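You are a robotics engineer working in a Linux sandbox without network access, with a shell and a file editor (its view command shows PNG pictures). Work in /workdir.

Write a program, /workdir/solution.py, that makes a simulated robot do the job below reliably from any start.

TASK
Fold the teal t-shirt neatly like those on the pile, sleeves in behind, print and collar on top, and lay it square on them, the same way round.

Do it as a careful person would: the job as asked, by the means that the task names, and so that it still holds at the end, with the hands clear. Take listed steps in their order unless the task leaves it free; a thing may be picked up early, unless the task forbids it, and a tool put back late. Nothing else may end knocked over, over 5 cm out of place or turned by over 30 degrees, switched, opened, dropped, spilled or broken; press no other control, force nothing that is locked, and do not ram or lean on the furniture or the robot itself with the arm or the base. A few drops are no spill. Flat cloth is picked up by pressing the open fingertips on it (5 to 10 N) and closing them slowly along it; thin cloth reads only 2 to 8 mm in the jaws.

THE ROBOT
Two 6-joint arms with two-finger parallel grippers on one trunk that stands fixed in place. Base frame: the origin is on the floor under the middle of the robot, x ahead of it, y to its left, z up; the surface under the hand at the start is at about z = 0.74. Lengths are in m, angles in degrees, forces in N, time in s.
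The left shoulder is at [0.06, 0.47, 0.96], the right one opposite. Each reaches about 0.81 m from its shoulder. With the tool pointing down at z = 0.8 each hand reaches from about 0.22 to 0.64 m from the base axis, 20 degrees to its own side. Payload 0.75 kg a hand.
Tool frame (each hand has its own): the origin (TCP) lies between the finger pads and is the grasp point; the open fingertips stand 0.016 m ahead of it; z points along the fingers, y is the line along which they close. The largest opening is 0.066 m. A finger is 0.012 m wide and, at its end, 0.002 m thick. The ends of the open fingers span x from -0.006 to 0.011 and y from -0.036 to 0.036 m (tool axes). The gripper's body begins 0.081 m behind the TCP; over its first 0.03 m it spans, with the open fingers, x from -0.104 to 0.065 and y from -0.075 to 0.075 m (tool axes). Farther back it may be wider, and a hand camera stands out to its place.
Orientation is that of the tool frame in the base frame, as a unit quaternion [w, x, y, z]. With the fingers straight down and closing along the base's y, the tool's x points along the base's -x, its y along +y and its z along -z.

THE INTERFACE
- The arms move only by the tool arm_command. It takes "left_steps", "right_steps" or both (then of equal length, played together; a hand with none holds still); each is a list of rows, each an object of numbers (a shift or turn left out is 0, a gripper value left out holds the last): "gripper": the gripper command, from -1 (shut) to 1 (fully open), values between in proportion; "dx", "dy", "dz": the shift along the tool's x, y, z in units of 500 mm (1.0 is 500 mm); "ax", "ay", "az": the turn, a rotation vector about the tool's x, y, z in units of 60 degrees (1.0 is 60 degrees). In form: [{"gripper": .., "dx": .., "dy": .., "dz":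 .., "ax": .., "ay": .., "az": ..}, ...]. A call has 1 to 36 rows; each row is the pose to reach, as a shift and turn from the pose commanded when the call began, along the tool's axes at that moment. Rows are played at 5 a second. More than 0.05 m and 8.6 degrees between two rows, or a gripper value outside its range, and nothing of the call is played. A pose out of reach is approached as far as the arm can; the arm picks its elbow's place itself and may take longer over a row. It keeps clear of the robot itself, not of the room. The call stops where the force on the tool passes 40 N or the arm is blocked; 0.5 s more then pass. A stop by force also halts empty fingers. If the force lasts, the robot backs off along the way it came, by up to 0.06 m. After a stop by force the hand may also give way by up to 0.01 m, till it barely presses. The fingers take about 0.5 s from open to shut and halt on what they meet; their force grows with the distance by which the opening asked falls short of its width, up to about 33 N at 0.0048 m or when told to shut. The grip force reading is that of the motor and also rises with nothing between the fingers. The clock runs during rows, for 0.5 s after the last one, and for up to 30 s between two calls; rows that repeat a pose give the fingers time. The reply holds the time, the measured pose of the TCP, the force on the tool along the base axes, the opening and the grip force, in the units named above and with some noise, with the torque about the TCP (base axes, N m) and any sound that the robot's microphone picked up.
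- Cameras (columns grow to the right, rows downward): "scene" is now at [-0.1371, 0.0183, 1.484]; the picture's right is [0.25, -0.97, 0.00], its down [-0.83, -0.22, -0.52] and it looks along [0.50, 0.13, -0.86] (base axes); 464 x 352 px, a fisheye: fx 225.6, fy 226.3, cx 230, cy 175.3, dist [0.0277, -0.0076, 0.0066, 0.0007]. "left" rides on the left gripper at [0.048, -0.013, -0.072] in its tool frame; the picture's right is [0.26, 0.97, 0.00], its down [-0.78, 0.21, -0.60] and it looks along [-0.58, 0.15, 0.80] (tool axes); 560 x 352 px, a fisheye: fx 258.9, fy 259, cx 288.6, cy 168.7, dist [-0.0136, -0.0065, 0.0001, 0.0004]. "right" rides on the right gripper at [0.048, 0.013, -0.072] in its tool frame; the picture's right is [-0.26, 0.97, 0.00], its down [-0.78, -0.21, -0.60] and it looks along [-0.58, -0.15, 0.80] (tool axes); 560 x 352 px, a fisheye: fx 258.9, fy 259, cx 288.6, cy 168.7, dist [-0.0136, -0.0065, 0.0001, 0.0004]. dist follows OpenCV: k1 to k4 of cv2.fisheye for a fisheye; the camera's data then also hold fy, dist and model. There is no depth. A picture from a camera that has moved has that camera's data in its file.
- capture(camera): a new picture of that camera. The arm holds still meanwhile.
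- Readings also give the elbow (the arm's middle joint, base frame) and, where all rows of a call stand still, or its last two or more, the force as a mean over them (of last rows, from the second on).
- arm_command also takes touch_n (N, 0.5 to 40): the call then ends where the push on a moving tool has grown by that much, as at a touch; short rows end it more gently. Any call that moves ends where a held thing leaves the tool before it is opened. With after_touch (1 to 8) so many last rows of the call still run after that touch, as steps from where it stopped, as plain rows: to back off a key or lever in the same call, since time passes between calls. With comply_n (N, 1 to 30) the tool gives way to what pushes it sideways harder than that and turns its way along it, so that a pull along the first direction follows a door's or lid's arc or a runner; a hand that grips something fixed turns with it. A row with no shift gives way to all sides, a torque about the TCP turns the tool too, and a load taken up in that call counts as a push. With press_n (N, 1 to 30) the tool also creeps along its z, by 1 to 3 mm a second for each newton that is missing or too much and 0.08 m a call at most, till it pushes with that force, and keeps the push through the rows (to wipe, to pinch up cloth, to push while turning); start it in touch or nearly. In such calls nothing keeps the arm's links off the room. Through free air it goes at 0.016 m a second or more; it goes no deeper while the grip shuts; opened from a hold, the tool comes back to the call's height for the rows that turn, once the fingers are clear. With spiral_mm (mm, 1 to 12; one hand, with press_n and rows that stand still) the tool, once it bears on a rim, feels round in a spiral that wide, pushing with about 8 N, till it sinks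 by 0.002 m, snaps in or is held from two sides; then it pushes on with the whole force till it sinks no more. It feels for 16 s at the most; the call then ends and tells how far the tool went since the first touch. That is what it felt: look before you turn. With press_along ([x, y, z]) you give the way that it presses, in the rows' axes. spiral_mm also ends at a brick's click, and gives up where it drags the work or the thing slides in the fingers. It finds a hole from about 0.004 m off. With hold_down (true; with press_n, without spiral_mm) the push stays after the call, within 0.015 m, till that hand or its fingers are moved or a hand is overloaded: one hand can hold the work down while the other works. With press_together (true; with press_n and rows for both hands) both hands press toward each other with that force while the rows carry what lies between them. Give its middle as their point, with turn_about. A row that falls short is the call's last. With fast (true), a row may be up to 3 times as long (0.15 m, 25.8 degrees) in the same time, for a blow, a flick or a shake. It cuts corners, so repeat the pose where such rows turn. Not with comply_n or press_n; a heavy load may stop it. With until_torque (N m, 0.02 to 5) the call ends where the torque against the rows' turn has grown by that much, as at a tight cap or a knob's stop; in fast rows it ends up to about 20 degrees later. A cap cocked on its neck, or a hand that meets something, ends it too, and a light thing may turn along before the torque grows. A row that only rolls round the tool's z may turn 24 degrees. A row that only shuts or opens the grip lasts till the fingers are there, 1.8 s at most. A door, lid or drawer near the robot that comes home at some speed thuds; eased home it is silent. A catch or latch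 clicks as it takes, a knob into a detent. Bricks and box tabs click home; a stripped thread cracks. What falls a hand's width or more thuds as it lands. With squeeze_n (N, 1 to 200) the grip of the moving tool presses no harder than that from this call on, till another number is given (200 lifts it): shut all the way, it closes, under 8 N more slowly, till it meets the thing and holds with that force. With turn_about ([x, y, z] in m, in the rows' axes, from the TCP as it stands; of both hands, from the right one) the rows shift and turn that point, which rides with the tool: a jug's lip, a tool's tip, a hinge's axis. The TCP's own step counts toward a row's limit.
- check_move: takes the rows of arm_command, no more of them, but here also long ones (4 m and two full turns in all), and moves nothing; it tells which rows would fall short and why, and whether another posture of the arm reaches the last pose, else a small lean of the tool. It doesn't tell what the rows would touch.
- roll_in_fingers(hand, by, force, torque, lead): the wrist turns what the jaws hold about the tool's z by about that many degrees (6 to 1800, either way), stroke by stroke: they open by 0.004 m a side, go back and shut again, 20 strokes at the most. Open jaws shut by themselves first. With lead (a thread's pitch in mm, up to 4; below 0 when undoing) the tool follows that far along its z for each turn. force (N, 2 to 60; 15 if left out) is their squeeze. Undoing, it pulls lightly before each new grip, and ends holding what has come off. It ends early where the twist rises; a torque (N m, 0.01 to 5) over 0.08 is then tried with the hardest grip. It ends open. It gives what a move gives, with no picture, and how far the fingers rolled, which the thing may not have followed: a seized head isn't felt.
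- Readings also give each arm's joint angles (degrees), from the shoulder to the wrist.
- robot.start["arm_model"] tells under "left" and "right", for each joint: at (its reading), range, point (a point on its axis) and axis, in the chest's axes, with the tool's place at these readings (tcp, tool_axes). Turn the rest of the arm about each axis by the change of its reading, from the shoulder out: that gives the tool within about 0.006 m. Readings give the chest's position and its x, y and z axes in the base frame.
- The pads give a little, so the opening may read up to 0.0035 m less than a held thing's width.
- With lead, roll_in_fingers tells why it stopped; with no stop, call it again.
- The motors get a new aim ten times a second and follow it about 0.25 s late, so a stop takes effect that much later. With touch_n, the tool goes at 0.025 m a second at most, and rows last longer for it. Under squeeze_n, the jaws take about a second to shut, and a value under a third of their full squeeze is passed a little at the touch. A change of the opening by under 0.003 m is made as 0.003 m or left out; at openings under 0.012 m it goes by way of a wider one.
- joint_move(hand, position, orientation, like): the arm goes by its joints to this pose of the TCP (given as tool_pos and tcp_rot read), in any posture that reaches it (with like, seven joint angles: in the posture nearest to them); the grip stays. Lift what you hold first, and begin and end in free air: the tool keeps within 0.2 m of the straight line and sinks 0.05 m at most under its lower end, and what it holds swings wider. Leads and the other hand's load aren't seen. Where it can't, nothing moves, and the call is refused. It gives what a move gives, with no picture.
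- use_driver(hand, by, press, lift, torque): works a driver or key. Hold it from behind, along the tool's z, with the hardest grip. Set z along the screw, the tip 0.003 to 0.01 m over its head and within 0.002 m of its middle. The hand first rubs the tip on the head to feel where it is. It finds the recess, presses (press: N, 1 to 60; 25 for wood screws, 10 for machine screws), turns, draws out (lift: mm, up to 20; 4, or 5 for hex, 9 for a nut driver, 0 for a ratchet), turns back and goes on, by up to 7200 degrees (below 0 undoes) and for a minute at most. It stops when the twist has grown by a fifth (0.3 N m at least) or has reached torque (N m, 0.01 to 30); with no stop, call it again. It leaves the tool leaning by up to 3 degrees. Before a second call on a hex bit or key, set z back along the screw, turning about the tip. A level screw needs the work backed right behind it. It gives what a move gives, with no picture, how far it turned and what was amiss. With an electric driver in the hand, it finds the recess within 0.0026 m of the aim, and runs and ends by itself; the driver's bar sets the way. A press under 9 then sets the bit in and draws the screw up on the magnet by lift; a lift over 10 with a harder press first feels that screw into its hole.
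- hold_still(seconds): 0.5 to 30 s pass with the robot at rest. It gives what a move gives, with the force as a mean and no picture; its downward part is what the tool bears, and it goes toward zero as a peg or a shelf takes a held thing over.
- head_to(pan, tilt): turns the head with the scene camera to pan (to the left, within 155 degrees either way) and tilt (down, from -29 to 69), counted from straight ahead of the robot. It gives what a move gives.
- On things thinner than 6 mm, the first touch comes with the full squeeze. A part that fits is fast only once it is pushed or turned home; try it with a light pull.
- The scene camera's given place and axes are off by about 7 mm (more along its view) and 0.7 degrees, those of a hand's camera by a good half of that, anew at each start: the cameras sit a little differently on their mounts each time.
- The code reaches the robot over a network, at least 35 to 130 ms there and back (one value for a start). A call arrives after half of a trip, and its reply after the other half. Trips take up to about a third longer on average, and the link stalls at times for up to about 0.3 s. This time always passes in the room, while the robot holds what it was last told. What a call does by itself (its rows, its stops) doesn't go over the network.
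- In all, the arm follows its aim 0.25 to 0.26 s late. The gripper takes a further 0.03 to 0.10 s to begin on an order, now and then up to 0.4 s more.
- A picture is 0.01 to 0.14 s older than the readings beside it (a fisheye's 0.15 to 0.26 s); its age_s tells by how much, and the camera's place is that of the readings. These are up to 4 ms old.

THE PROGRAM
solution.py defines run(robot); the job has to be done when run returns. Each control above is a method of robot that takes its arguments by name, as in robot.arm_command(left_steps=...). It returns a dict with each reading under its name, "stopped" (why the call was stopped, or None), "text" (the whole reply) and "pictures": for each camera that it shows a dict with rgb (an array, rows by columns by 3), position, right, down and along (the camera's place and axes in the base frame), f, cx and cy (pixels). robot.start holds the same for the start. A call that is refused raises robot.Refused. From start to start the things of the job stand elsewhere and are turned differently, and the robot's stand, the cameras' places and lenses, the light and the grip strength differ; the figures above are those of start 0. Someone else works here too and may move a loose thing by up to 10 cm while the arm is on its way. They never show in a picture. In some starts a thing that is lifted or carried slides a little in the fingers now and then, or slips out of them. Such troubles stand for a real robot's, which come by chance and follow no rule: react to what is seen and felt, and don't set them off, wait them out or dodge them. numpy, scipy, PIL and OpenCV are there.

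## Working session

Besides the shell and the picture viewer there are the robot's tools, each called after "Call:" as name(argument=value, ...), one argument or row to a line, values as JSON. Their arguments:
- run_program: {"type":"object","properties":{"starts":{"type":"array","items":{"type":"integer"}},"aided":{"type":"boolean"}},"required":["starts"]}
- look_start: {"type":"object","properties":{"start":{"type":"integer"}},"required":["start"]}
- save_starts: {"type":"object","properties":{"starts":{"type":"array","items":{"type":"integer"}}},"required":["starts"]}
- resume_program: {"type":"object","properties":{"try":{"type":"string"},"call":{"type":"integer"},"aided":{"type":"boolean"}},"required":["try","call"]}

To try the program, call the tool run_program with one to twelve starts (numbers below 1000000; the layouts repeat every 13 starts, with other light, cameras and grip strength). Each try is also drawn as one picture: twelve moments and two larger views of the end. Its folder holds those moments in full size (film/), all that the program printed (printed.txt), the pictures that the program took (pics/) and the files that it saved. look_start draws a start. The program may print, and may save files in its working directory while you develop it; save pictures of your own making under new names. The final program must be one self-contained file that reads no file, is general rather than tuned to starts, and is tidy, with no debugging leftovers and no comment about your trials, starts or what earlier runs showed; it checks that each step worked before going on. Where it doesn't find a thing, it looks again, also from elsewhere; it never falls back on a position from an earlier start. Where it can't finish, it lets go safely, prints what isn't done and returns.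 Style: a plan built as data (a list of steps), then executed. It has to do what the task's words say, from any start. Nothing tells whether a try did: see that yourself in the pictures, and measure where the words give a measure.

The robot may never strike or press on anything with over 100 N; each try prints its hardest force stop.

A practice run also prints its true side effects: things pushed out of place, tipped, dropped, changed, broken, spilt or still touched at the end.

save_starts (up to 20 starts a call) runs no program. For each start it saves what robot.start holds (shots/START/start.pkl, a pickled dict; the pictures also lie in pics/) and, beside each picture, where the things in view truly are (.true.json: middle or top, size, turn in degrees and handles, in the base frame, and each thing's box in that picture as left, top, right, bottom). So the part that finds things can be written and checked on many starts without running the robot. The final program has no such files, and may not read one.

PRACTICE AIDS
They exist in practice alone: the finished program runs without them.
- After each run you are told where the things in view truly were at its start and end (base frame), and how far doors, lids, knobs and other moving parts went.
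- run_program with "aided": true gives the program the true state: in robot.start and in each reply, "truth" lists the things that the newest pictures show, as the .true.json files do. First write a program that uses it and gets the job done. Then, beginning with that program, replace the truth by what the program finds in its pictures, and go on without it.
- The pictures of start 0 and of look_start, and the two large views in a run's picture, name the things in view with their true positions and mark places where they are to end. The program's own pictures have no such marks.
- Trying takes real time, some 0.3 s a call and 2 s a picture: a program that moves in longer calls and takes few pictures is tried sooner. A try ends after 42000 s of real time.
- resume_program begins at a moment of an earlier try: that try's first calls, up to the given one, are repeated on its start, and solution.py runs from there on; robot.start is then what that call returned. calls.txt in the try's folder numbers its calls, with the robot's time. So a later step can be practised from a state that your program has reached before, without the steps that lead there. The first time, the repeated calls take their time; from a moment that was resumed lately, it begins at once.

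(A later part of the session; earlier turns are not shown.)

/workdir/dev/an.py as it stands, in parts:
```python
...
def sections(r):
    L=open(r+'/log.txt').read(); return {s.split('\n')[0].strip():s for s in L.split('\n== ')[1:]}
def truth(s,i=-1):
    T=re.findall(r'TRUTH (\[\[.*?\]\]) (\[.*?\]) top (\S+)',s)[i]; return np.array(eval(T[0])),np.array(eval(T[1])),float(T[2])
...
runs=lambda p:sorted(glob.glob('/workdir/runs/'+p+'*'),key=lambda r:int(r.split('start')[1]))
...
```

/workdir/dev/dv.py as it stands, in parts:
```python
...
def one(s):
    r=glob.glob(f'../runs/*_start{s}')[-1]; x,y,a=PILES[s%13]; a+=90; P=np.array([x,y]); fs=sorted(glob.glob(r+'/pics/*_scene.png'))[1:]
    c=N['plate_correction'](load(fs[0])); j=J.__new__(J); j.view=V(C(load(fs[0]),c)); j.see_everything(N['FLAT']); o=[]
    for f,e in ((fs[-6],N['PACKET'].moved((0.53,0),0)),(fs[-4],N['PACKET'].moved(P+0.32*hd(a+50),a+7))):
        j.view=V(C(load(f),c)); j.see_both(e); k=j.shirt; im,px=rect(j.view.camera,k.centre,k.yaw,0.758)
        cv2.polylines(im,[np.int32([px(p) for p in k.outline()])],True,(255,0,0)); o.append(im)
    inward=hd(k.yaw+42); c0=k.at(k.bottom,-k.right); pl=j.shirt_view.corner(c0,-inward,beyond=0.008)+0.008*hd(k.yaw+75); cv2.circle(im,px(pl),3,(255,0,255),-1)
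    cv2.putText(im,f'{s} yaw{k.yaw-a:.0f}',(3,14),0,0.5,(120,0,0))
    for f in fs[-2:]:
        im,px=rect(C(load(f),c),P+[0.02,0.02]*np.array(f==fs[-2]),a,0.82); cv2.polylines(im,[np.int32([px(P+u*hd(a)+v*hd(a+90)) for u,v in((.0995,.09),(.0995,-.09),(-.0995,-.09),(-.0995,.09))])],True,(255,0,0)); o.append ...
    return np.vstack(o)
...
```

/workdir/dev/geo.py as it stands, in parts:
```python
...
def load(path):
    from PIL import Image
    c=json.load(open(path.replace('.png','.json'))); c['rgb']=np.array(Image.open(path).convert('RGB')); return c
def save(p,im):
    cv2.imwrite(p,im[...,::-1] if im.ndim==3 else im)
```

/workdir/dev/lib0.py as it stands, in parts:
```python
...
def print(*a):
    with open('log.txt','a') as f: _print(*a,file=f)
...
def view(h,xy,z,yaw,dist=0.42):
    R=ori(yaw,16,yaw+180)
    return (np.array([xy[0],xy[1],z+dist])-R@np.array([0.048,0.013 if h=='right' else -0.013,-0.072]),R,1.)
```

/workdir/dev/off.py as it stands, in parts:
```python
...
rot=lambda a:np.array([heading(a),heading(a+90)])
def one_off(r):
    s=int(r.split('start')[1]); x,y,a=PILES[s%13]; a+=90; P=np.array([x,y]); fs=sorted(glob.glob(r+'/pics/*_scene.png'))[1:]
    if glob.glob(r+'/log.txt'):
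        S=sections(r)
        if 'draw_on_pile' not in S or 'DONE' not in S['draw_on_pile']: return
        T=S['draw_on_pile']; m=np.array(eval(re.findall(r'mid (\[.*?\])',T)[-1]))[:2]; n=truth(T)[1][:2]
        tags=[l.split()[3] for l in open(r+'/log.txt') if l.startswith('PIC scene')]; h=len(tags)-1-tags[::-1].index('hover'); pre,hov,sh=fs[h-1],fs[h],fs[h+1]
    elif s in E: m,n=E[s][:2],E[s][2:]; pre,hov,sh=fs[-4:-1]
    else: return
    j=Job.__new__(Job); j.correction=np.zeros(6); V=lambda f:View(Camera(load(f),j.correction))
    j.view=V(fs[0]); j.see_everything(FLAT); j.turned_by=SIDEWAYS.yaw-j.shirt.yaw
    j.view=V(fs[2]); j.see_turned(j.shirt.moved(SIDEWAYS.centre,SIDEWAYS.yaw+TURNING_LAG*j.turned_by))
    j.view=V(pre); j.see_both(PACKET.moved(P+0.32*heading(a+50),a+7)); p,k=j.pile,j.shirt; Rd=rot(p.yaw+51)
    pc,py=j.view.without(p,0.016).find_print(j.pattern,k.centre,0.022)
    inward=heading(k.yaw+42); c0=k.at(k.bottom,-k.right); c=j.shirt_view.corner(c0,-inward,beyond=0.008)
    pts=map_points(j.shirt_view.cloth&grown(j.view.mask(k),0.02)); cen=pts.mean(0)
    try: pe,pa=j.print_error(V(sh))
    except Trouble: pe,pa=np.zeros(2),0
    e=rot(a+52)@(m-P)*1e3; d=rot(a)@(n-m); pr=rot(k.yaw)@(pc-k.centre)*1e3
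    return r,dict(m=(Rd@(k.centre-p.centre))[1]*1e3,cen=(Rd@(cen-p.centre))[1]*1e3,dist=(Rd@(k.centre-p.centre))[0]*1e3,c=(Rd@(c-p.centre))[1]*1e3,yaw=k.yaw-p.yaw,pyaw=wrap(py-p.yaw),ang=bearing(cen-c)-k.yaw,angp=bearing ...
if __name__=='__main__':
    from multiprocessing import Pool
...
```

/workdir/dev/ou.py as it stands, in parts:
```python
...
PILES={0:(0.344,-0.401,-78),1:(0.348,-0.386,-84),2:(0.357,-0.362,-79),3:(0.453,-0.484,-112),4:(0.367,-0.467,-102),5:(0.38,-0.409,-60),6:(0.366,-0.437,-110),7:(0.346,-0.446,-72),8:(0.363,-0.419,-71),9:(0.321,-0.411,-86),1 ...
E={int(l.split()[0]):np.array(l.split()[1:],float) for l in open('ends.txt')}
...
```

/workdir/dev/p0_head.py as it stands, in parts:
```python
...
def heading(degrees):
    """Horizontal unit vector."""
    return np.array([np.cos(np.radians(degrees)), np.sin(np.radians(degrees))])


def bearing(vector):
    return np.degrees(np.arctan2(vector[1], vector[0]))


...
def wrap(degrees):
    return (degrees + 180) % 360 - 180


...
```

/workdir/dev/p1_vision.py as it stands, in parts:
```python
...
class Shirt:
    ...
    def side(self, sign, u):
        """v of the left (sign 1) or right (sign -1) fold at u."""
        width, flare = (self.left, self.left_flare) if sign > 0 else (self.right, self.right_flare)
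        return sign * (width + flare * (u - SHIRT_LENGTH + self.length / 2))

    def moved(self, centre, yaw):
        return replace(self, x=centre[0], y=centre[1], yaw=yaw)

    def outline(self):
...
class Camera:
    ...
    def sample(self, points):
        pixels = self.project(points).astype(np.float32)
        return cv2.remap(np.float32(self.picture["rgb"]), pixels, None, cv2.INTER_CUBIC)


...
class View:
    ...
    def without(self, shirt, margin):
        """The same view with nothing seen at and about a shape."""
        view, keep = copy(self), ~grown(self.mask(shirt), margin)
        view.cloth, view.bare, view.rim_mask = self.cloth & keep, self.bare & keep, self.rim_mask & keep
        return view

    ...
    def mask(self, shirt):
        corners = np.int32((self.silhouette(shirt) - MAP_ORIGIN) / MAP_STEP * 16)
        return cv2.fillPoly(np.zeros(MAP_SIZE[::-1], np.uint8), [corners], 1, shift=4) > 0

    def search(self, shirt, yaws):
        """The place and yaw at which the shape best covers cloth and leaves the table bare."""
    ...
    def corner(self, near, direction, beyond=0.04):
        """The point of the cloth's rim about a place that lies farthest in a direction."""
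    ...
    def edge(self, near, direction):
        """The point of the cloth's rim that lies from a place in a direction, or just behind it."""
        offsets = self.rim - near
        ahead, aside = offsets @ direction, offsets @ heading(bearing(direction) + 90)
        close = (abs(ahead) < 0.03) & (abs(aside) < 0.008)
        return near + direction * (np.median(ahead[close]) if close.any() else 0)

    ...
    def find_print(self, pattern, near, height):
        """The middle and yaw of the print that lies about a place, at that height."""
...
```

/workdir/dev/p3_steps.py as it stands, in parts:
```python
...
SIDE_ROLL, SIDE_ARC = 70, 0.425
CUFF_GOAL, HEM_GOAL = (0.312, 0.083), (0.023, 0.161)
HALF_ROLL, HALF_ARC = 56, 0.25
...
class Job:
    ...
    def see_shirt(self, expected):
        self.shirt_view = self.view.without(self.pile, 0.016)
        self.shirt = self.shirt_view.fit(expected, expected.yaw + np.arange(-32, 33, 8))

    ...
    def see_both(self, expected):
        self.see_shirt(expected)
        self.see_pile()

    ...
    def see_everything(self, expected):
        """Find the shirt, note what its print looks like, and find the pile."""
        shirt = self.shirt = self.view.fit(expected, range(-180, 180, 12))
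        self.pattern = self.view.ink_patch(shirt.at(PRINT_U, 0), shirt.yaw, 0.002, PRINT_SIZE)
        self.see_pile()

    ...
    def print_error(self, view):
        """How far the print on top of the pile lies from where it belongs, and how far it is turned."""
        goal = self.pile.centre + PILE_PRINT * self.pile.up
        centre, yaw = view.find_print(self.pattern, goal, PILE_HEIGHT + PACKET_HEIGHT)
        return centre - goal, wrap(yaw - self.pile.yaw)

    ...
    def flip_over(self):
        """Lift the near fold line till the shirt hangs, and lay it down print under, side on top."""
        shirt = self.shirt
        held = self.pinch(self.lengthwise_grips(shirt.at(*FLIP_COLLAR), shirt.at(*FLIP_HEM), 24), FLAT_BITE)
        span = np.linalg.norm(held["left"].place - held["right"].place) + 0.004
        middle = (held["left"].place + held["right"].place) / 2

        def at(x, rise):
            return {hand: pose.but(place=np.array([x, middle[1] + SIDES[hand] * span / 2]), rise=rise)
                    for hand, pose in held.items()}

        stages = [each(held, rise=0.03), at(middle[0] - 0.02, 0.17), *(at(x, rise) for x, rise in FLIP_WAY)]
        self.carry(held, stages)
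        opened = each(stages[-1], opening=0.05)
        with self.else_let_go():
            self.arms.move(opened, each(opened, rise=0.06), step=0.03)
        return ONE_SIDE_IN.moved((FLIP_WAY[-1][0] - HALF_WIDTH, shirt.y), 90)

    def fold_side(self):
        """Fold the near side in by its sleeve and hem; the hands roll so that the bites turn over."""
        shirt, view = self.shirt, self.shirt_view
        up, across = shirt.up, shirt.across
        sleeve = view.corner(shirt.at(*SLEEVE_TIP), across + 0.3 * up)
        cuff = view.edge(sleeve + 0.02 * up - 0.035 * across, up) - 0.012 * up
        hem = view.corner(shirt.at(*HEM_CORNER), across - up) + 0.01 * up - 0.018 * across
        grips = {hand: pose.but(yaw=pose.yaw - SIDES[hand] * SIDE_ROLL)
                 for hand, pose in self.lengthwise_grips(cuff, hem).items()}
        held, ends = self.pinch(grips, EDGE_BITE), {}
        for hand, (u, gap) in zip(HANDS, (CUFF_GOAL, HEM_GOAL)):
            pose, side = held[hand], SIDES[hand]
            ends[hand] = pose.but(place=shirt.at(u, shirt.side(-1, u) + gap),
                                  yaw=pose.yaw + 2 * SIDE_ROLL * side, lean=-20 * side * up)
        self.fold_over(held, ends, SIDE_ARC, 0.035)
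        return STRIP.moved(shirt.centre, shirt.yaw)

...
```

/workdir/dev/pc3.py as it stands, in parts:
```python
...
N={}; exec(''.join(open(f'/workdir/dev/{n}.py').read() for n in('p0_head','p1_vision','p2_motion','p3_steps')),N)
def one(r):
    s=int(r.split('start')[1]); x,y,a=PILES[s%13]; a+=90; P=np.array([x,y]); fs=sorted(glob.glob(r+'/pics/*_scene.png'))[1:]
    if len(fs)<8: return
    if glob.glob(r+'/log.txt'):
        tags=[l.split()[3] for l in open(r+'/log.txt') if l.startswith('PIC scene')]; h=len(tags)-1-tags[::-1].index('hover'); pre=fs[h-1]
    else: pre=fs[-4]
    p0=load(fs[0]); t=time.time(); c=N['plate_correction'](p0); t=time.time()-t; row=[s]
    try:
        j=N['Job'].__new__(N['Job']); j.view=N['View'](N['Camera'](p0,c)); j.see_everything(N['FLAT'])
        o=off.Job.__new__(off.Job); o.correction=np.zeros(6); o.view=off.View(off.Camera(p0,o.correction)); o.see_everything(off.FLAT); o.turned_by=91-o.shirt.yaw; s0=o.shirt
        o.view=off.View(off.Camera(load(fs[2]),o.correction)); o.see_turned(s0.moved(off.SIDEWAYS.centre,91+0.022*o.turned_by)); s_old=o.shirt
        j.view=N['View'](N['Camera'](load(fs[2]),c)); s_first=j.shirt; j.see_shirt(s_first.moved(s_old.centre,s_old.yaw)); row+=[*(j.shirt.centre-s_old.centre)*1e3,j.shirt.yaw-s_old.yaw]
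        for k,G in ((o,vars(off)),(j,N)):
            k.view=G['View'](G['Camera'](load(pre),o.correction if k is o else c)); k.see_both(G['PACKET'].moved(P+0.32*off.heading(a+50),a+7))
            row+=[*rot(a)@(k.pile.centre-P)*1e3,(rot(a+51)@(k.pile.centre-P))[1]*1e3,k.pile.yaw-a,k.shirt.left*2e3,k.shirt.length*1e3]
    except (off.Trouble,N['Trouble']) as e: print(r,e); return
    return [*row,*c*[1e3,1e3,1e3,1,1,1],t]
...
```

View /workdir/dev/t.png

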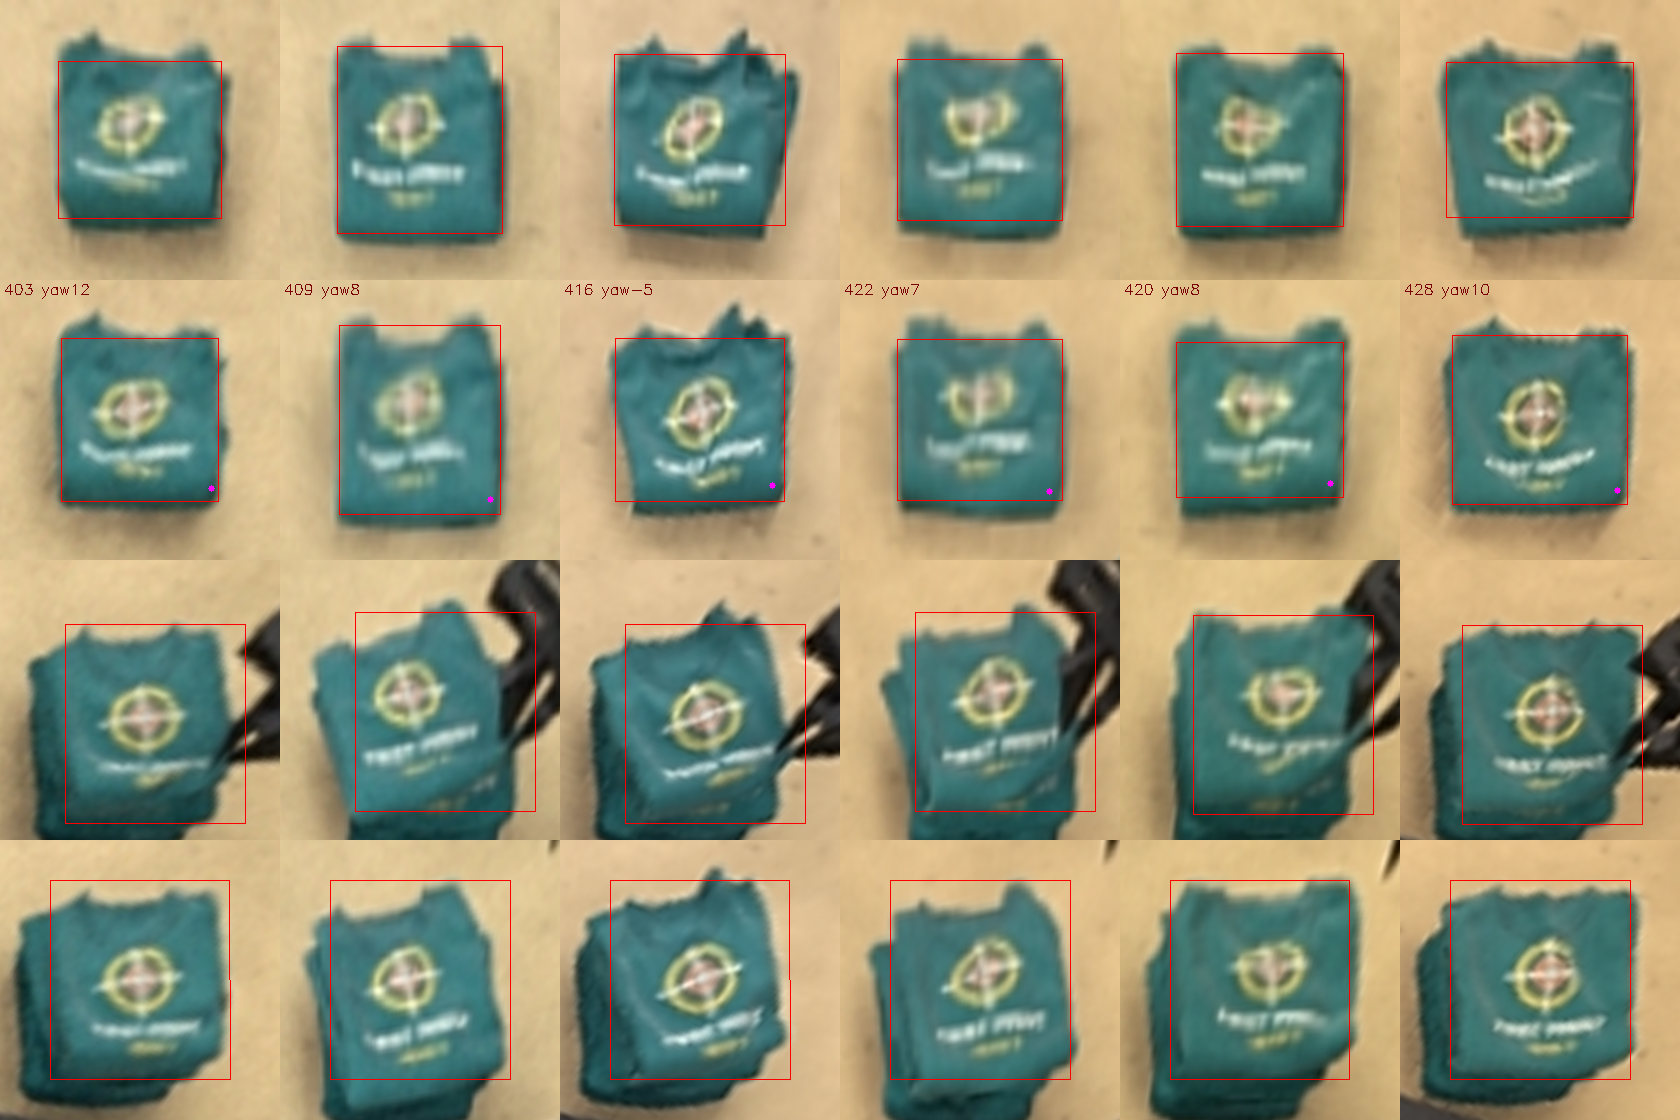

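```bash
cd /workdir/dev; cat > off2.py <<'E'
import sys,glob,re,pickle,numpy as np
from pc3 import *
from an import sections,truth
from off import E,heading,bearing,wrap
J,V,C=N['Job'],N['View'],N['Camera']
def one(r):
    s=int(r.split('start')[1]); x,y,a=PILES[s%13]; a+=90; P=np.array([x,y]); fs=sorted(glob.glob(r+'/pics/*_scene.png'))[1:]
    if glob.glob(r+'/log.txt'):
        S=sections(r)
        if 'draw_on_pile' not in S or 'DONE' not in S['draw_on_pile']: return
        T=S['draw_on_pile']; m=np.array(eval(re.findall(r'mid (\[.*?\])',T)[-1]))[:2]; n=truth(T)[1][:2]
        tags=[l.split()[3] for l in open(r+'/log.txt') if l.startswith('PIC scene')]; h=len(tags)-1-tags[::-1].index('hover'); pre,hov,sh,fin=fs[h-1],fs[h],fs[h+1],fs[-1]
    elif s in E: m,n=E[s][:2],E[s][2:]; pre,hov,sh,fin=fs[-4:]
    else: return
    cor=N['plate_correction'](load(fs[0])); W=lambda f:V(C(load(f),cor)); j=J.__new__(J)
    try:
        j.view=W(fs[0]); j.see_everything(N['FLAT']); j.view=W(pre); j.see_both(N['PACKET'].moved(P+0.32*heading(a+50),a+7)); p,k=j.pile,j.shirt; Rd=rot(p.yaw+51)
        pc,py=j.view.without(p,0.016).find_print(j.pattern,k.centre,0.022); pe,pa=j.print_error(W(sh)); fe,fa=j.print_error(W(fin))
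    except N['Trouble']: return
    inward=heading(k.yaw+42); c0=k.at(k.bottom,-k.right); c=j.shirt_view.corner(c0,-inward,beyond=0.008)
    pts=N['map_points'](j.shirt_view.cloth&N['grown'](j.view.mask(k),0.02)); cen=pts.mean(0)
    e=rot(a+52)@(m-P)*1e3; d=rot(a)@(n-m); pr=rot(k.yaw)@(pc-k.centre)*1e3
    return r,dict(m=(Rd@(k.centre-p.centre))[1]*1e3,cen=(Rd@(cen-p.centre))[1]*1e3,dist=(Rd@(k.centre-p.centre))[0]*1e3,c=(Rd@(c-p.centre))[1]*1e3,yaw=k.yaw-p.yaw,pyaw=wrap(py-p.yaw),ang=bearing(cen-c)-k.yaw,angp=bearing(cen-c)-py,pr_u=pr[0],pr_v=pr[1],pr_lat=(Rd@(pc-p.centre))[1]*1e3,w=k.left*2e3,ln=k.length*1e3,co_in=(Rd@(c-c0))[0]*1e3,co_lat=(Rd@(c-c0))[1]*1e3,pile=p.yaw,px=k.x*1e3,py=k.y*1e3,S_al=(Rd@pe)[0]*1e3,S_lat=(Rd@pe)[1]*1e3,S_yaw=pa,F_al=(Rd@fe)[0]*1e3,F_lat=(Rd@fe)[1]*1e3,F_yaw=fa,A=e[0],L=e[1],Y=bearing(d))
if __name__=='__main__':
    from multiprocessing import Pool
    with Pool(4) as pool: out=[o for o in pool.map(one,[r for p in sys.argv[1:] for r in runs(p)]) if o]
    pickle.dump(out,open('/tmp/off2.pkl','wb')); print(len(out))
E
OMP_NUM_THREADS=1 OPENBLAS_NUM_THREADS=1 python3 off2.py 019 020 025 026 027 034 035 036 037; python3 - <<'E'
import pickle,numpy as np
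np.set_printoptions(suppress=True,linewidth=220)
O=pickle.load(open('/tmp/off2.pkl','rb')); K=list(O[0][1]); X=np.array([[o[k] for k in K] for r,o in O]); B=np.array([r.split('/')[-1][:3] for r,o in O]); S=np.array([int(r.split('start')[1]) for r,o in O])
Z=X.copy()
for b in set(B): Z[B==b]-=Z[B==b].mean(0)
i=K.index; yy=(Z[:,i('F_yaw')]+Z[:,i('Y')])/2
for n,k in enumerate(K): print(f"{k:7s} mean {X[B>='036',n].mean():7.1f} sd {Z[:,n].std():5.1f} rL {np.corrcoef(Z[:,n],Z[:,i('L')])[0,1]:5.2f} rYaw {np.corrcoef(Z[:,n],yy)[0,1]:5.2f} rA {np.corrcoef(Z[:,n],Z[:,i('A')])[0,1]:5.2f}")
for l in range(13):
    m=S%13==l
    if m.any(): print(l,'pile',X[m,i('pile')].mean().round(),'yaw',yy[m].mean().round(1),yy[m].round(),'L',Z[m,i('L')].mean().round(1),'A',Z[m,i('A')].mean().round(1))
for b in sorted(set(B)): print(b,X[B==b][:,[i('F_yaw'),i('Y'),i('L'),i('A')]].mean(0).round(1),X[B==b][:,[i('F_yaw'),i('Y'),i('L'),i('A')]].std(0).round(1))
E
```

```text
107
m       mean   -16.4 sd   7.9 rL  0.34 rYaw  0.27 rA  0.06
cen     mean   -28.8 sd   7.9 rL  0.31 rYaw  0.24 rA  0.05
dist    mean   324.3 sd   5.2 rL -0.20 rYaw -0.13 rA  0.18
c       mean   -23.4 sd  10.8 rL  0.33 rYaw  0.35 rA -0.13
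yaw     mean     6.9 sd   3.1 rL -0.13 rYaw -0.09 rA  0.04
pyaw    mean    13.2 sd   7.5 rL  0.13 rYaw  0.21 rA  0.05
ang     mean    41.5 sd   2.6 rL -0.05 rYaw -0.26 rA  0.28
angp    mean    35.2 sd   7.3 rL -0.21 rYaw -0.35 rA  0.07
pr_u    mean    -7.2 sd   5.4 rL  0.08 rYaw  0.08 rA -0.32
pr_v    mean     6.7 sd   5.3 rL -0.08 rYaw  0.14 rA -0.45
pr_lat  mean    -6.6 sd   9.4 rL  0.23 rYaw  0.26 rA -0.01
w       mean   166.1 sd   5.7 rL -0.14 rYaw -0.10 rA  0.22
ln      mean   167.1 sd   6.4 rL  0.03 rYaw  0.13 rA -0.05
co_in   mean    10.8 sd   5.3 rL  0.01 rYaw -0.20 rA  0.06
co_lat  mean    -5.5 sd   5.0 rL -0.06 rYaw  0.10 rA -0.20
pile    mean     2.4 sd  17.3 rL -0.17 rYaw -0.04 rA  0.04
px      mean   563.6 sd  99.0 rL  0.14 rYaw -0.10 rA  0.09
py      mean  -172.0 sd  85.3 rL -0.15 rYaw  0.11 rA  0.00
S_al    mean    10.6 sd   7.3 rL  0.22 rYaw  0.29 rA -0.35
S_lat   mean    -4.4 sd   7.4 rL  0.72 rYaw  0.35 rA  0.08
S_yaw   mean     2.0 sd   6.1 rL  0.38 rYaw  0.79 rA -0.12
F_al    mean    -4.8 sd   3.2 rL  0.18 rYaw  0.24 rA  0.06
F_lat   mean    -5.4 sd   7.6 rL  0.74 rYaw  0.46 rA  0.13
F_yaw   mean     3.9 sd   5.5 rL  0.56 rYaw  0.94 rA -0.05
A       mean    -7.1 sd   4.8 rL  0.20 rYaw -0.12 rA  1.00
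L       mean     1.0 sd   7.2 rL  1.00 rYaw  0.52 rA  0.20
Y       mean     0.6 sd   6.4 rL  0.43 rYaw  0.95 rA -0.17
0 pile 13.0 yaw 4.6 [ 6.  3.  3.  9.  6. -3.  4.  3. 11.] L 4.1 A 0.5
1 pile 6.0 yaw 2.9 [ 8.  8. -2. 12. -5. -6.  5.  3.  2.] L 4.5 A -0.8
2 pile 12.0 yaw 0.3 [ 8. -6.  6.  1. -1. -5.  9. -4. -5.] L -4.8 A 0.5
3 pile -21.0 yaw -1.9 [-7. -3. -3. -7. -8. -2.  2.  3.  7.] L 1.3 A 1.3
4 pile -12.0 yaw -3.3 [  5.  -1.  -2. -16.  -2.   1.  -1.  -8.  -4.] L -2.7 A -0.1
5 pile 31.0 yaw -4.0 [-12.  -6.  -3.   3.  -1.  -3. -11.  -3.   1.] L -5.3 A 2.5
6 pile -19.0 yaw 3.0 [-11.  -0.   1.   1.   8.   8.   3.  13.   4.] L 6.2 A -2.1
7 pile 19.0 yaw -0.2 [-2.  2. -5. -6.  5. 11.  0. -3. -5.] L -0.9 A -2.6
8 pile 20.0 yaw 1.9 [ 1. -0.  7.  3. -1.] L -3.5 A -4.3
9 pile 5.0 yaw -2.3 [-5.  1. -7.  2.] L -4.2 A -0.1
10 pile -24.0 yaw 1.7 [-7.  6.  6.  4.  3.  1.  5. -5.] L -2.1 A -0.7
11 pile 0.0 yaw -2.7 [ 5.  4. -1. -6. -8. -9. -8.  1. -3.] L 2.2 A 2.9
12 pile 19.0 yaw -0.2 [ 7. -1.  6. -4. -1.  1. -2. -3. -4.] L 1.1 A 0.9
019 [ 1.4 -1.7  4.3 -8.4] [7.3 7.6 7.8 4.3]
020 [ 4.1 -0.5  6.  -5.2] [4.6 4.5 4.7 5.1]
025 [ 2.  -0.   1.6 -2.1] [3.5 4.8 5.9 8.2]
026 [-1.6 -5.1  1.2  0.3] [7.7 9.1 8.8 4.2]
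027 [ 3.6  0.6  0.3 -0.9] [4.2 6.4 6.6 4.8]
034 [ 2.4  2.6  2.4 -7.7] [5.1 6.6 7.6 2.9]
035 [ 2.9  0.4  9.6 -1.9] [4.3 5.9 8.  3.9]
036 [ 2.8 -0.5  1.7 -6.8] [6.  5.8 8.7 3.5]
037 [ 5.   1.6  0.3 -7.4] [5.1 5.4 5.6 4.3]
```

```bash
cd /workdir/dev; for b in 017 018 019; do r=$(ls -d ../runs/${b}_start* | sed -n 3p); echo $r; sed -n '/== draw_on_pile/,$p' $r/log.txt | grep -v '^TRUTH\|^TOP\|^fit' | cut -c1-150 | tail -n 14; done
```

```text
../runs/017_start106
 t=125.0 r aim=[ 0.452 -0.175] h=-0.005 err=[ 2  8 12] Fz=8.7 w=0.0608
 t=126.5 r aim=[ 0.452 -0.175] h=-0.005 err=[ 3  8 12] Fz=7.3 w=0.0052
 t=132.3 r aim=[ 0.33  -0.425] h=0.087 err=[2 7 3] Fz=3.3 w=0.005
PIC scene 19 look
print [ 0.3403 -0.3539] 16
 t=133.7 r aim=[ 0.318 -0.43 ] h=0.075 err=[3 7 2] Fz=3.4 w=0.005
PIC scene 20 held
 t=135.5 r aim=[ 0.318 -0.43 ] h=0.160 err=[-6  3 -7] Fz=-6.2 w=0.03
 t=137.0 l aim=[0.36 0.31] h=0.150 err=[ 0 -1 -2] Fz=-1.0 w=0.04 r aim=[ 0.33 -0.52] h=0.200 err=[-6  4 -8] Fz=-5.6 w=0.0398
PIC scene 21 look
print [ 0.3357 -0.3565] 13
DONE xy=(0.488,-0.086) yaw=20.4 l=0.091 r=0.091 fl=0.000 fr=0.000 len=0.183 | pile xy=(0.343,-0.371) yaw=10.9 l=0.085 r=0.085 fl=0.000 fr=0.000 len=0.
 t=142.0 r aim=[ 0.357 -0.403] h=0.328 err=[-3 -3 -2] Fz=-4.0 w=0.0638
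PIC right 2 final
../runs/018_start119
 t=142.5 r aim=[ 0.46  -0.166] h=-0.001 err=[ 2 -8  7] Fz=11.4 w=0.0607
 t=148.3 r aim=[ 0.46  -0.166] h=-0.001 err=[ 3 -2  7] Fz=7.7 w=0.0041
 t=152.6 r aim=[ 0.322 -0.451] h=0.087 err=[-1  1  3] Fz=4.4 w=0.0037
PIC scene 21 look
print [ 0.3413 -0.3763] 12
 t=153.9 r aim=[ 0.323 -0.454] h=0.075 err=[-1  1  3] Fz=4.6 w=0.0037
PIC scene 22 held
 t=156.2 r aim=[ 0.323 -0.454] h=0.160 err=[-10   0  -5] Fz=-6.0 w=0.0296
 t=157.5 l aim=[0.36 0.31] h=0.150 err=[-2  4 -3] Fz=-0.9 w=0.0389 r aim=[ 0.33 -0.52] h=0.200 err=[-9  1 -6] Fz=-5.3 w=0.0396
PIC scene 23 look
print [ 0.3394 -0.3767] 12
DONE xy=(0.496,-0.075) yaw=18.4 l=0.090 r=0.090 fl=0.000 fr=0.000 len=0.161 | pile xy=(0.349,-0.373) yaw=12.1 l=0.085 r=0.085 fl=0.000 fr=0.000 len=0.
 t=162.4 r aim=[ 0.362 -0.405] h=0.328 err=[-5 -7 -4] Fz=-3.6 w=0.0648
PIC right 3 final
../runs/019_start132
 t=127.5 r aim=[ 0.465 -0.153] h=-0.007 err=[ 7 -4 12] Fz=10.2 w=0.0038
 t=131.8 r aim=[ 0.329 -0.427] h=0.087 err=[2 6 2] Fz=2.6 w=0.0036
PIC scene 21 look
print [ 0.3388 -0.3328] 15
 t=133.5 r aim=[ 0.328 -0.469] h=0.075 err=[2 5 2] Fz=4.2 w=0.0036
PIC scene 22 held
PIC right 4 held
 t=135.6 r aim=[ 0.328 -0.469] h=0.160 err=[-7  5 -8] Fz=-5.7 w=0.0296
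 t=136.8 l aim=[0.36 0.31] h=0.150 err=[ 0  0 -2] Fz=-2.0 w=0.0382 r aim=[ 0.33 -0.52] h=0.200 err=[-6  5 -9] Fz=-5.3 w=0.0396
PIC scene 23 look
print [ 0.3271 -0.3744] 21
DONE xy=(0.488,-0.073) yaw=24.1 l=0.088 r=0.088 fl=0.000 fr=0.000 len=0.163 | pile xy=(0.344,-0.368) yaw=11.9 l=0.085 r=0.085 fl=0.000 fr=0.000 len=0.
 t=142.1 r aim=[ 0.357 -0.4  ] h=0.328 err=[-4 -4 -2] Fz=-3.6 w=0.0656
PIC right 5 final
```

```bash
cd /workdir/dev; cat > gain.py <<'E'
import re,sys,numpy as np
from an import runs,sections
hd=lambda a:np.array([np.cos(np.radians(a)),np.sin(np.radians(a))]); X=[]
for r in [r for p in sys.argv[1:] for r in runs(p)]:
    T=sections(r).get('draw_on_pile','')
    if 'DONE' not in T: continue
    L=T.split('\n'); pi=[i for i,l in enumerate(L) if l.startswith('print')]
    if len(pi)<2: continue
    num=lambda l:[float(x) for x in re.findall(r'-?\d+\.?\d*',l)]
    aim=lambda l:np.array(num(re.search(r'r aim=\[(.*?)\]',l)[1]))
    a0=aim([l for l in L[:pi[0]] if 'r aim' in l][-1]); a1=aim([l for l in L[pi[0]:] if 'r aim' in l][0]); p0,p1=num(L[pi[0]]),num(L[pi[1]])
    py=float(re.search(r'pile xy=\S+ yaw=(\S+)',T)[1]); R=np.array([hd(py+51),hd(py+141)])
    X.append([int(r.split('start')[1]),*R@(a1-a0)*1e3,*R@(np.array(p1[:2])-p0[:2])*1e3,p0[2]-py,p1[2]-p0[2]])
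X=np.array(X); print(len(X)); print(X[abs(X[:,2])>7].round().astype(int))
A=np.c_[X[:,1:3],X[:,5],np.ones(len(X))]
for n,i in (('print along',3),('print lat',4),('dyaw',6)):
    c=np.linalg.lstsq(A,X[:,i],rcond=None)[0]; print(n,'by move along, lat, yaw0, 1:',c.round(3),'res',(X[:,i]-A@c).std().round(1))
E
python3 gain.py 017 018 019 020 025 026 035
```

```text
Traceback (most recent call last):
  File "/workdir/dev/gain.py", line 11, in <module>
    a0=aim([l for l in L[:pi[0]] if 'r aim' in l][-1]); a1=aim([l for l in L[pi[0]:] if 'r aim' in l][0]); p0,p1=num(L[pi[0]]),num(L[pi[1]])
           ~~~~~~~~~~~~~~~~~~~~~~~~~~~~~~~~~~~~~~^^^^
IndexError: list index out of range
```

```bash
cd /workdir/dev; sed -i "s/if l.startswith('print')\]/if l.startswith('print') and any('r aim' in k and 'w=0.00' in k for k in L[:i])]/" gain.py; python3 gain.py 017 018 019 020 025 026 035
```

```text
80
[[106 -10   8  -4   3   5  -3]
 [107   3 -24  -9 -12 -28  12]
 [111 -27 -12 -27  -3   0   3]
 [114 -17  18 -16  12   2  -4]
 [116 -17   9 -15   5  -7   0]
 [122 -18 -26 -20 -10  -8   8]
 [127 -12  14 -12   5  -3  -6]
 [128  -3 -15  -3   0   1  -7]
 [129 -14 -16 -19 -12 -36  31]
 [130 -23 -14 -20  -8   1   6]
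 [131 -39 -19 -41 -13  -6  12]
 [132 -38 -18 -42  -9   3   6]
 [134 -19 -14 -22  -9  -2   7]
 [136 -49  16 -46   2  -1  -9]
 [140 -30   7 -31  -1  -2  -1]
 [141 -33 -19 -34 -14  -4  14]]
print along by move along, lat, yaw0, 1: [1.015 0.177 0.186 3.318] res 2.5
print lat by move along, lat, yaw0, 1: [0.08  0.439 0.049 0.742] res 2.2
dyaw by move along, lat, yaw0, 1: [-0.038 -0.321 -0.339  0.434] res 3.3
```

```bash
cd /workdir/dev; python3 - <<'E'
import pickle,numpy as np,itertools
np.set_printoptions(suppress=True,linewidth=220)
O=pickle.load(open('/tmp/off2.pkl','rb')); K=list(O[0][1]); X=np.array([[o[k] for k in K] for r,o in O]); B=np.array([r.split('/')[-1][:3] for r,o in O])
m=B!='019'; X=X[m]; B=B[m]; Z=X.copy()
for b in set(B): Z[B==b]-=Z[B==b].mean(0)
i=K.index; yy=(Z[:,i('F_yaw')]+Z[:,i('Y')])/2
def loo(cols,y):
    A=np.c_[Z[:,[i(c) for c in cols]],np.ones(len(Z))]; H=A@np.linalg.pinv(A); c=np.linalg.pinv(A)@y; return ((y-H@y)/(1-np.diag(H))).std(),c[:-1].round(2)
F='m cen c yaw pyaw ang angp pr_u pr_v pr_lat w ln co_in co_lat pile dist'.split()
for name,y in (('yaw',yy),('L',Z[:,i('L')])):
    print(name,y.std().round(2))
    for n in (1,2,3):
        for s,c,k in sorted(((*loo(k,y),k) for k in itertools.combinations(F,n)),key=lambda t:t[0])[:2]: print('  ',round(s,2),k,c)
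    print('  ',loo(['S_yaw'],y),loo(['S_yaw','S_lat'],y),loo(['S_yaw','S_lat','S_al'],y))
E
for s in 416 422; do awk '{printf "%s%s ",($4=="capture"?"C":"a"),$2}' ../runs/037_start$s/calls.txt; echo; done; cat su.py
```

```text
yaw 5.38
   4.98 ('c',) [0.22]
   5.18 ('angp',) [-0.26]
   4.81 ('c', 'co_in') [ 0.23 -0.28]
   4.88 ('c', 'pyaw') [0.23 0.17]
   4.62 ('c', 'pyaw', 'co_in') [ 0.24  0.22 -0.34]
   4.68 ('c', 'angp', 'co_in') [ 0.18 -0.21 -0.32]
   (np.float64(2.534590672226554), array([0.74])) (np.float64(2.36987365826132), array([0.71, 0.13])) (np.float64(2.3297632915181565), array([0.69, 0.12, 0.08]))
L 7.14
   6.88 ('m',) [0.31]
   6.95 ('cen',) [0.28]
   6.77 ('m', 'dist') [ 0.28 -0.31]
   6.8 ('c', 'co_lat') [ 0.3  -0.41]
   6.63 ('m', 'w', 'dist') [ 0.29 -0.28 -0.35]
   6.63 ('c', 'co_lat', 'dist') [ 0.29 -0.4  -0.34]
   (np.float64(6.658582756712063), array([0.46])) (np.float64(4.35926881491691), array([0.27, 0.66])) (np.float64(4.389498685323873), array([0.26, 0.65, 0.06]))
a2.6 a3.8 C3.9 a8.2 C8.2 a9.3 a10.1 a10.8 a11.6 a15.8 a21.0 C21.0 a22.3 C22.3 a24.4 C24.4 a25.5 a26.3 a27.0 a30.5 a38.1 a39.8 a42.0 C42.1 a45.4 C45.4 a46.5 a47.2 a48.0 a49.5 a55.0 a56.0 a57.2 a62.8 C62.9 a65.8 C65.8 a67.4 a68.7 a70.0 a71.3 a72.2 a76.9 a79.1 C79.1 a82.3 C82.3 a83.4 a84.2 a85.0 a86.9 a92.4 a93.4 a94.8 a98.5 C98.5 a103.0 C103.1 a104.2 a105.9 a109.1 C109.1 a112.8 C112.8 a113.9 a114.7 a115.4 a117.3 a121.4 C121.5 a122.8 a124.4 a125.6 C125.6 a130.7 C130.7 
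a2.1 a3.4 C3.5 a7.4 C7.5 a8.6 a9.4 a10.2 a11.5 a16.4 a21.6 C21.7 a23.0 C23.2 a25.3 C25.4 a26.7 a27.7 a28.4 a31.2 a38.8 a40.2 a42.2 C42.3 a45.7 C45.7 a46.9 a47.7 a48.5 a49.9 a55.5 a56.4 a57.8 a63.1 C63.2 a65.9 C66.0 a67.2 a68.5 a69.3 a73.3 a75.5 C75.6 a78.5 C78.6 a79.7 a80.5 a81.3 a83.2 a88.4 a89.5 a91.0 a94.2 C94.3 a99.1 C99.2 a100.3 a102.9 a105.9 C106.0 a109.8 C109.9 a111.0 a111.7 a114.8 C114.8 a118.1 C118.2 a119.3 a120.1 a120.8 a122.7 a126.9 C127.0 a128.4 a130.8 a132.6 C132.7 a137.7 C137.8 
import sys,glob,os,json,numpy as np,cv2
from geo import *
# su.py RUN res idx:xc:yc:h ...: n-th scene pictures of unaided runs (0 = first look), one column a run
res=float(sys.argv[2]); cols=[]
for r in sorted(glob.glob(f'../runs/{sys.argv[1]}*'),key=lambda r:int(r.split('start')[1])):
    s=r.split('start')[1]
    if os.environ.get('S') and s not in os.environ['S'].split(','): continue
    fs=sorted(glob.glob(r+'/pics/*_scene.png'))[1:]; col=[]; w=float(os.environ.get('W',0.15))
    for spec in sys.argv[3:]:
        i,x,y,h=map(float,spec.split(':')); i=int(i); im=top(load(fs[min(i,len(fs)-1)]),0.755,(x-h,x+h),(y-w,y+w),res)[:,:int(2*w/res)-1]
        col.append(np.clip(im*(235/np.percentile(im,97)),0,255).astype(np.uint8))
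    cv2.putText(col[0],s,(3,14),0,0.5,(120,0,0)); cols.append(np.vstack(col))
save('t.png',np.hstack(cols))
```

```bash
cd /workdir/dev; S=416,418,422,426,427 W=0.24 python3 su.py 037 0.0015 4:0.5:0.02:0.2 6:0.5:0.02:0.2 8:0.5:0.02:0.14 10:0.44:0:0.22
```

```text
(no output)
```

View /workdir/dev/t.png

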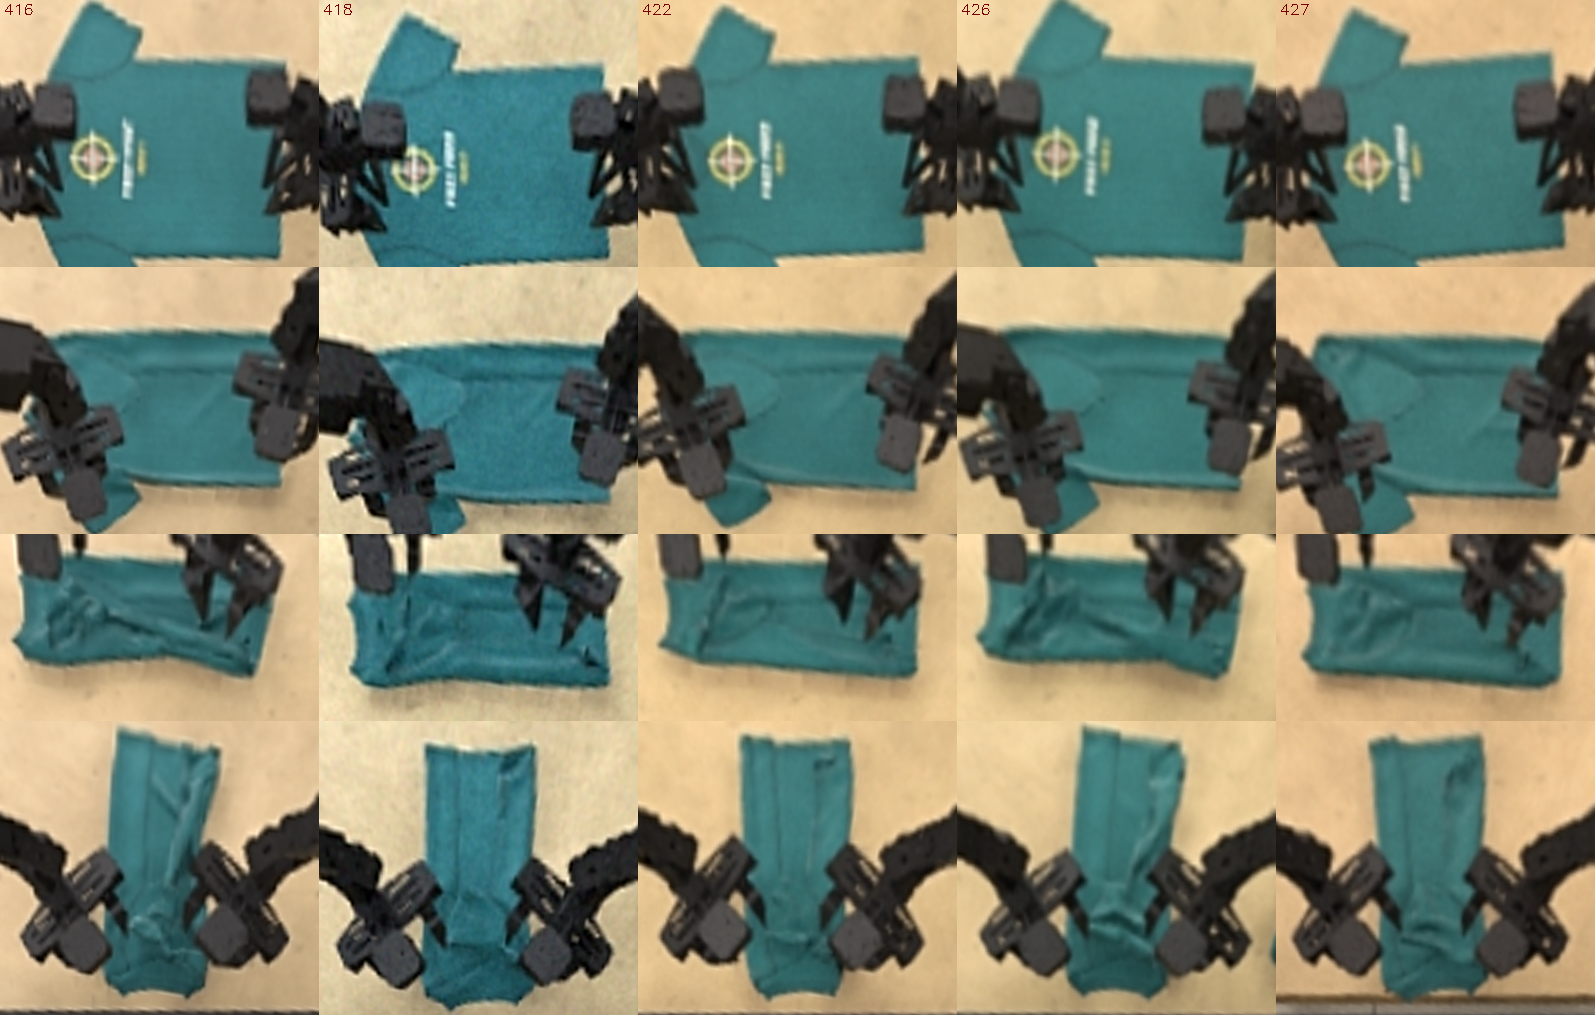

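```bash
cd /workdir/dev; cat > sv2.py <<'E'
import sys,glob,numpy as np,cv2
from pc3 import *
from geo import save
J,V,C=N['Job'],N['View'],N['Camera']; hd=off.heading; res=0.0013; h=0.22
def rect(cam,x0,x1):
    gx=np.arange(x1,x0,-res); gy=0.02+np.arange(h,-h,-res); P=np.dstack([*np.meshgrid(gx,gy,indexing='ij'),np.full((len(gx),len(gy)),0.746)]); im=cam.sample(P)
    return np.clip(im*(235/np.percentile(im,97)),0,255).astype(np.uint8),lambda p:(int((0.02+h-p[1])/res),int((x1-p[0])/res))
def one(s):
    r=glob.glob(f'../runs/*_start{s}')[-1]; fs=sorted(glob.glob(r+'/pics/*_scene.png'))[1:]
    c=N['plate_correction'](load(fs[0])); j=J.__new__(J); j.view=V(C(load(fs[0]),c)); j.see_everything(N['FLAT'])
    j.view=V(C(load(fs[3]),c)); j.see_shirt(N['FLAT'].moved((0.46,0.02),91)); k0=j.shirt
    j.view=V(C(load(fs[5]),c)); j.see_shirt(N['ONE_SIDE_IN'].moved((0.504,0.02),90)); k=j.shirt; view=j.shirt_view; up,across=k.up,k.across
    sleeve=view.corner(k.at(*N['SLEEVE_TIP']),across+0.3*up); cuff=view.edge(sleeve+0.02*up-0.035*across,up)-0.012*up; hem=view.corner(k.at(*N['HEM_CORNER']),across-up)+0.01*up-0.018*across
    im,px=rect(j.view.camera,0.24,0.63); cv2.polylines(im,[np.int32([px(p) for p in k.outline()])],True,(255,0,0))
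    G=[k.at(u,k.side(-1,u)+g) for u,g in (N['CUFF_GOAL'],N['HEM_GOAL'])]
    for p in (cuff,hem,*G): cv2.circle(im,px(p),3,(255,0,255),-1)
    cv2.putText(im,str(s),(3,14),0,0.5,(120,0,0))
    j.view=V(C(load(fs[7]),c)); j.see_shirt(N['STRIP'].moved(k.centre,k.yaw)); t=j.shirt
    print(s,'yaw0 %.1f | yaw %.1f x %.0f right %.0f flare %.3f | spans'%(k0.yaw,k.yaw,k.x*1e3,k.right*1e3,k.right_flare),(np.array([np.linalg.norm(cuff-hem),np.linalg.norm(G[0]-G[1]),np.linalg.norm(G[0]-cuff),np.linalg.norm(G[1]-hem)])*1e3).round(),'| strip yaw %.1f w %.0f fl %.3f'%(t.yaw,t.left*2e3,t.left_flare))
    return np.vstack([im,rect(j.view.camera,0.39,0.63)[0]])
from multiprocessing import Pool
with Pool(4) as pool: o=pool.map(one,map(int,sys.argv[1:]))
o+=[o[0]*0]*(-len(o)%4); save('t.png',np.vstack([np.hstack(o[i:i+4]) for i in range(0,len(o),4)]))
E
OMP_NUM_THREADS=1 OPENBLAS_NUM_THREADS=1 python3 sv2.py 416 426 417 418 419 420 421 422 423 425 427 428 | sort
```

```text
416 yaw0 90.6 | yaw 91.7 x 535 right 61 flare 0.018 | spans [294. 301. 180.  47.] | strip yaw 87.5 w 157 fl 0.030
417 yaw0 90.1 | yaw 86.1 x 515 right 79 flare -0.043 | spans [303. 296. 180.  52.] | strip yaw 86.7 w 168 fl -0.009
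418 yaw0 93.1 | yaw 91.9 x 527 right 72 flare 0.007 | spans [297. 300. 194.  54.] | strip yaw 92.2 w 176 fl 0.031
419 yaw0 90.8 | yaw 85.3 x 536 right 67 flare -0.050 | spans [301. 296. 167.  41.] | strip yaw 87.0 w 154 fl -0.015
420 yaw0 92.4 | yaw 88.5 x 524 right 77 flare -0.042 | spans [301. 296. 170.  49.] | strip yaw 89.0 w 159 fl -0.054
421 yaw0 91.8 | yaw 87.5 x 526 right 79 flare -0.011 | spans [303. 299. 185.  48.] | strip yaw 87.7 w 153 fl -0.007
422 yaw0 91.4 | yaw 87.3 x 540 right 64 flare -0.027 | spans [301. 297. 170.  48.] | strip yaw 87.1 w 157 fl -0.028
423 yaw0 91.9 | yaw 87.0 x 526 right 72 flare -0.046 | spans [308. 296. 156.  45.] | strip yaw 87.3 w 152 fl -0.011
425 yaw0 92.6 | yaw 92.3 x 514 right 86 flare 0.030 | spans [304. 302. 196.  49.] | strip yaw 88.9 w 157 fl -0.020
426 yaw0 88.8 | yaw 88.9 x 537 right 64 flare 0.013 | spans [294. 300. 189.  44.] | strip yaw 86.3 w 154 fl 0.022
427 yaw0 94.4 | yaw 87.6 x 515 right 80 flare -0.033 | spans [304. 297. 196.  53.] | strip yaw 87.8 w 161 fl -0.028
428 yaw0 93.6 | yaw 91.1 x 515 right 75 flare 0.025 | spans [301. 301. 198.  51.] | strip yaw 89.0 w 182 fl 0.010
```

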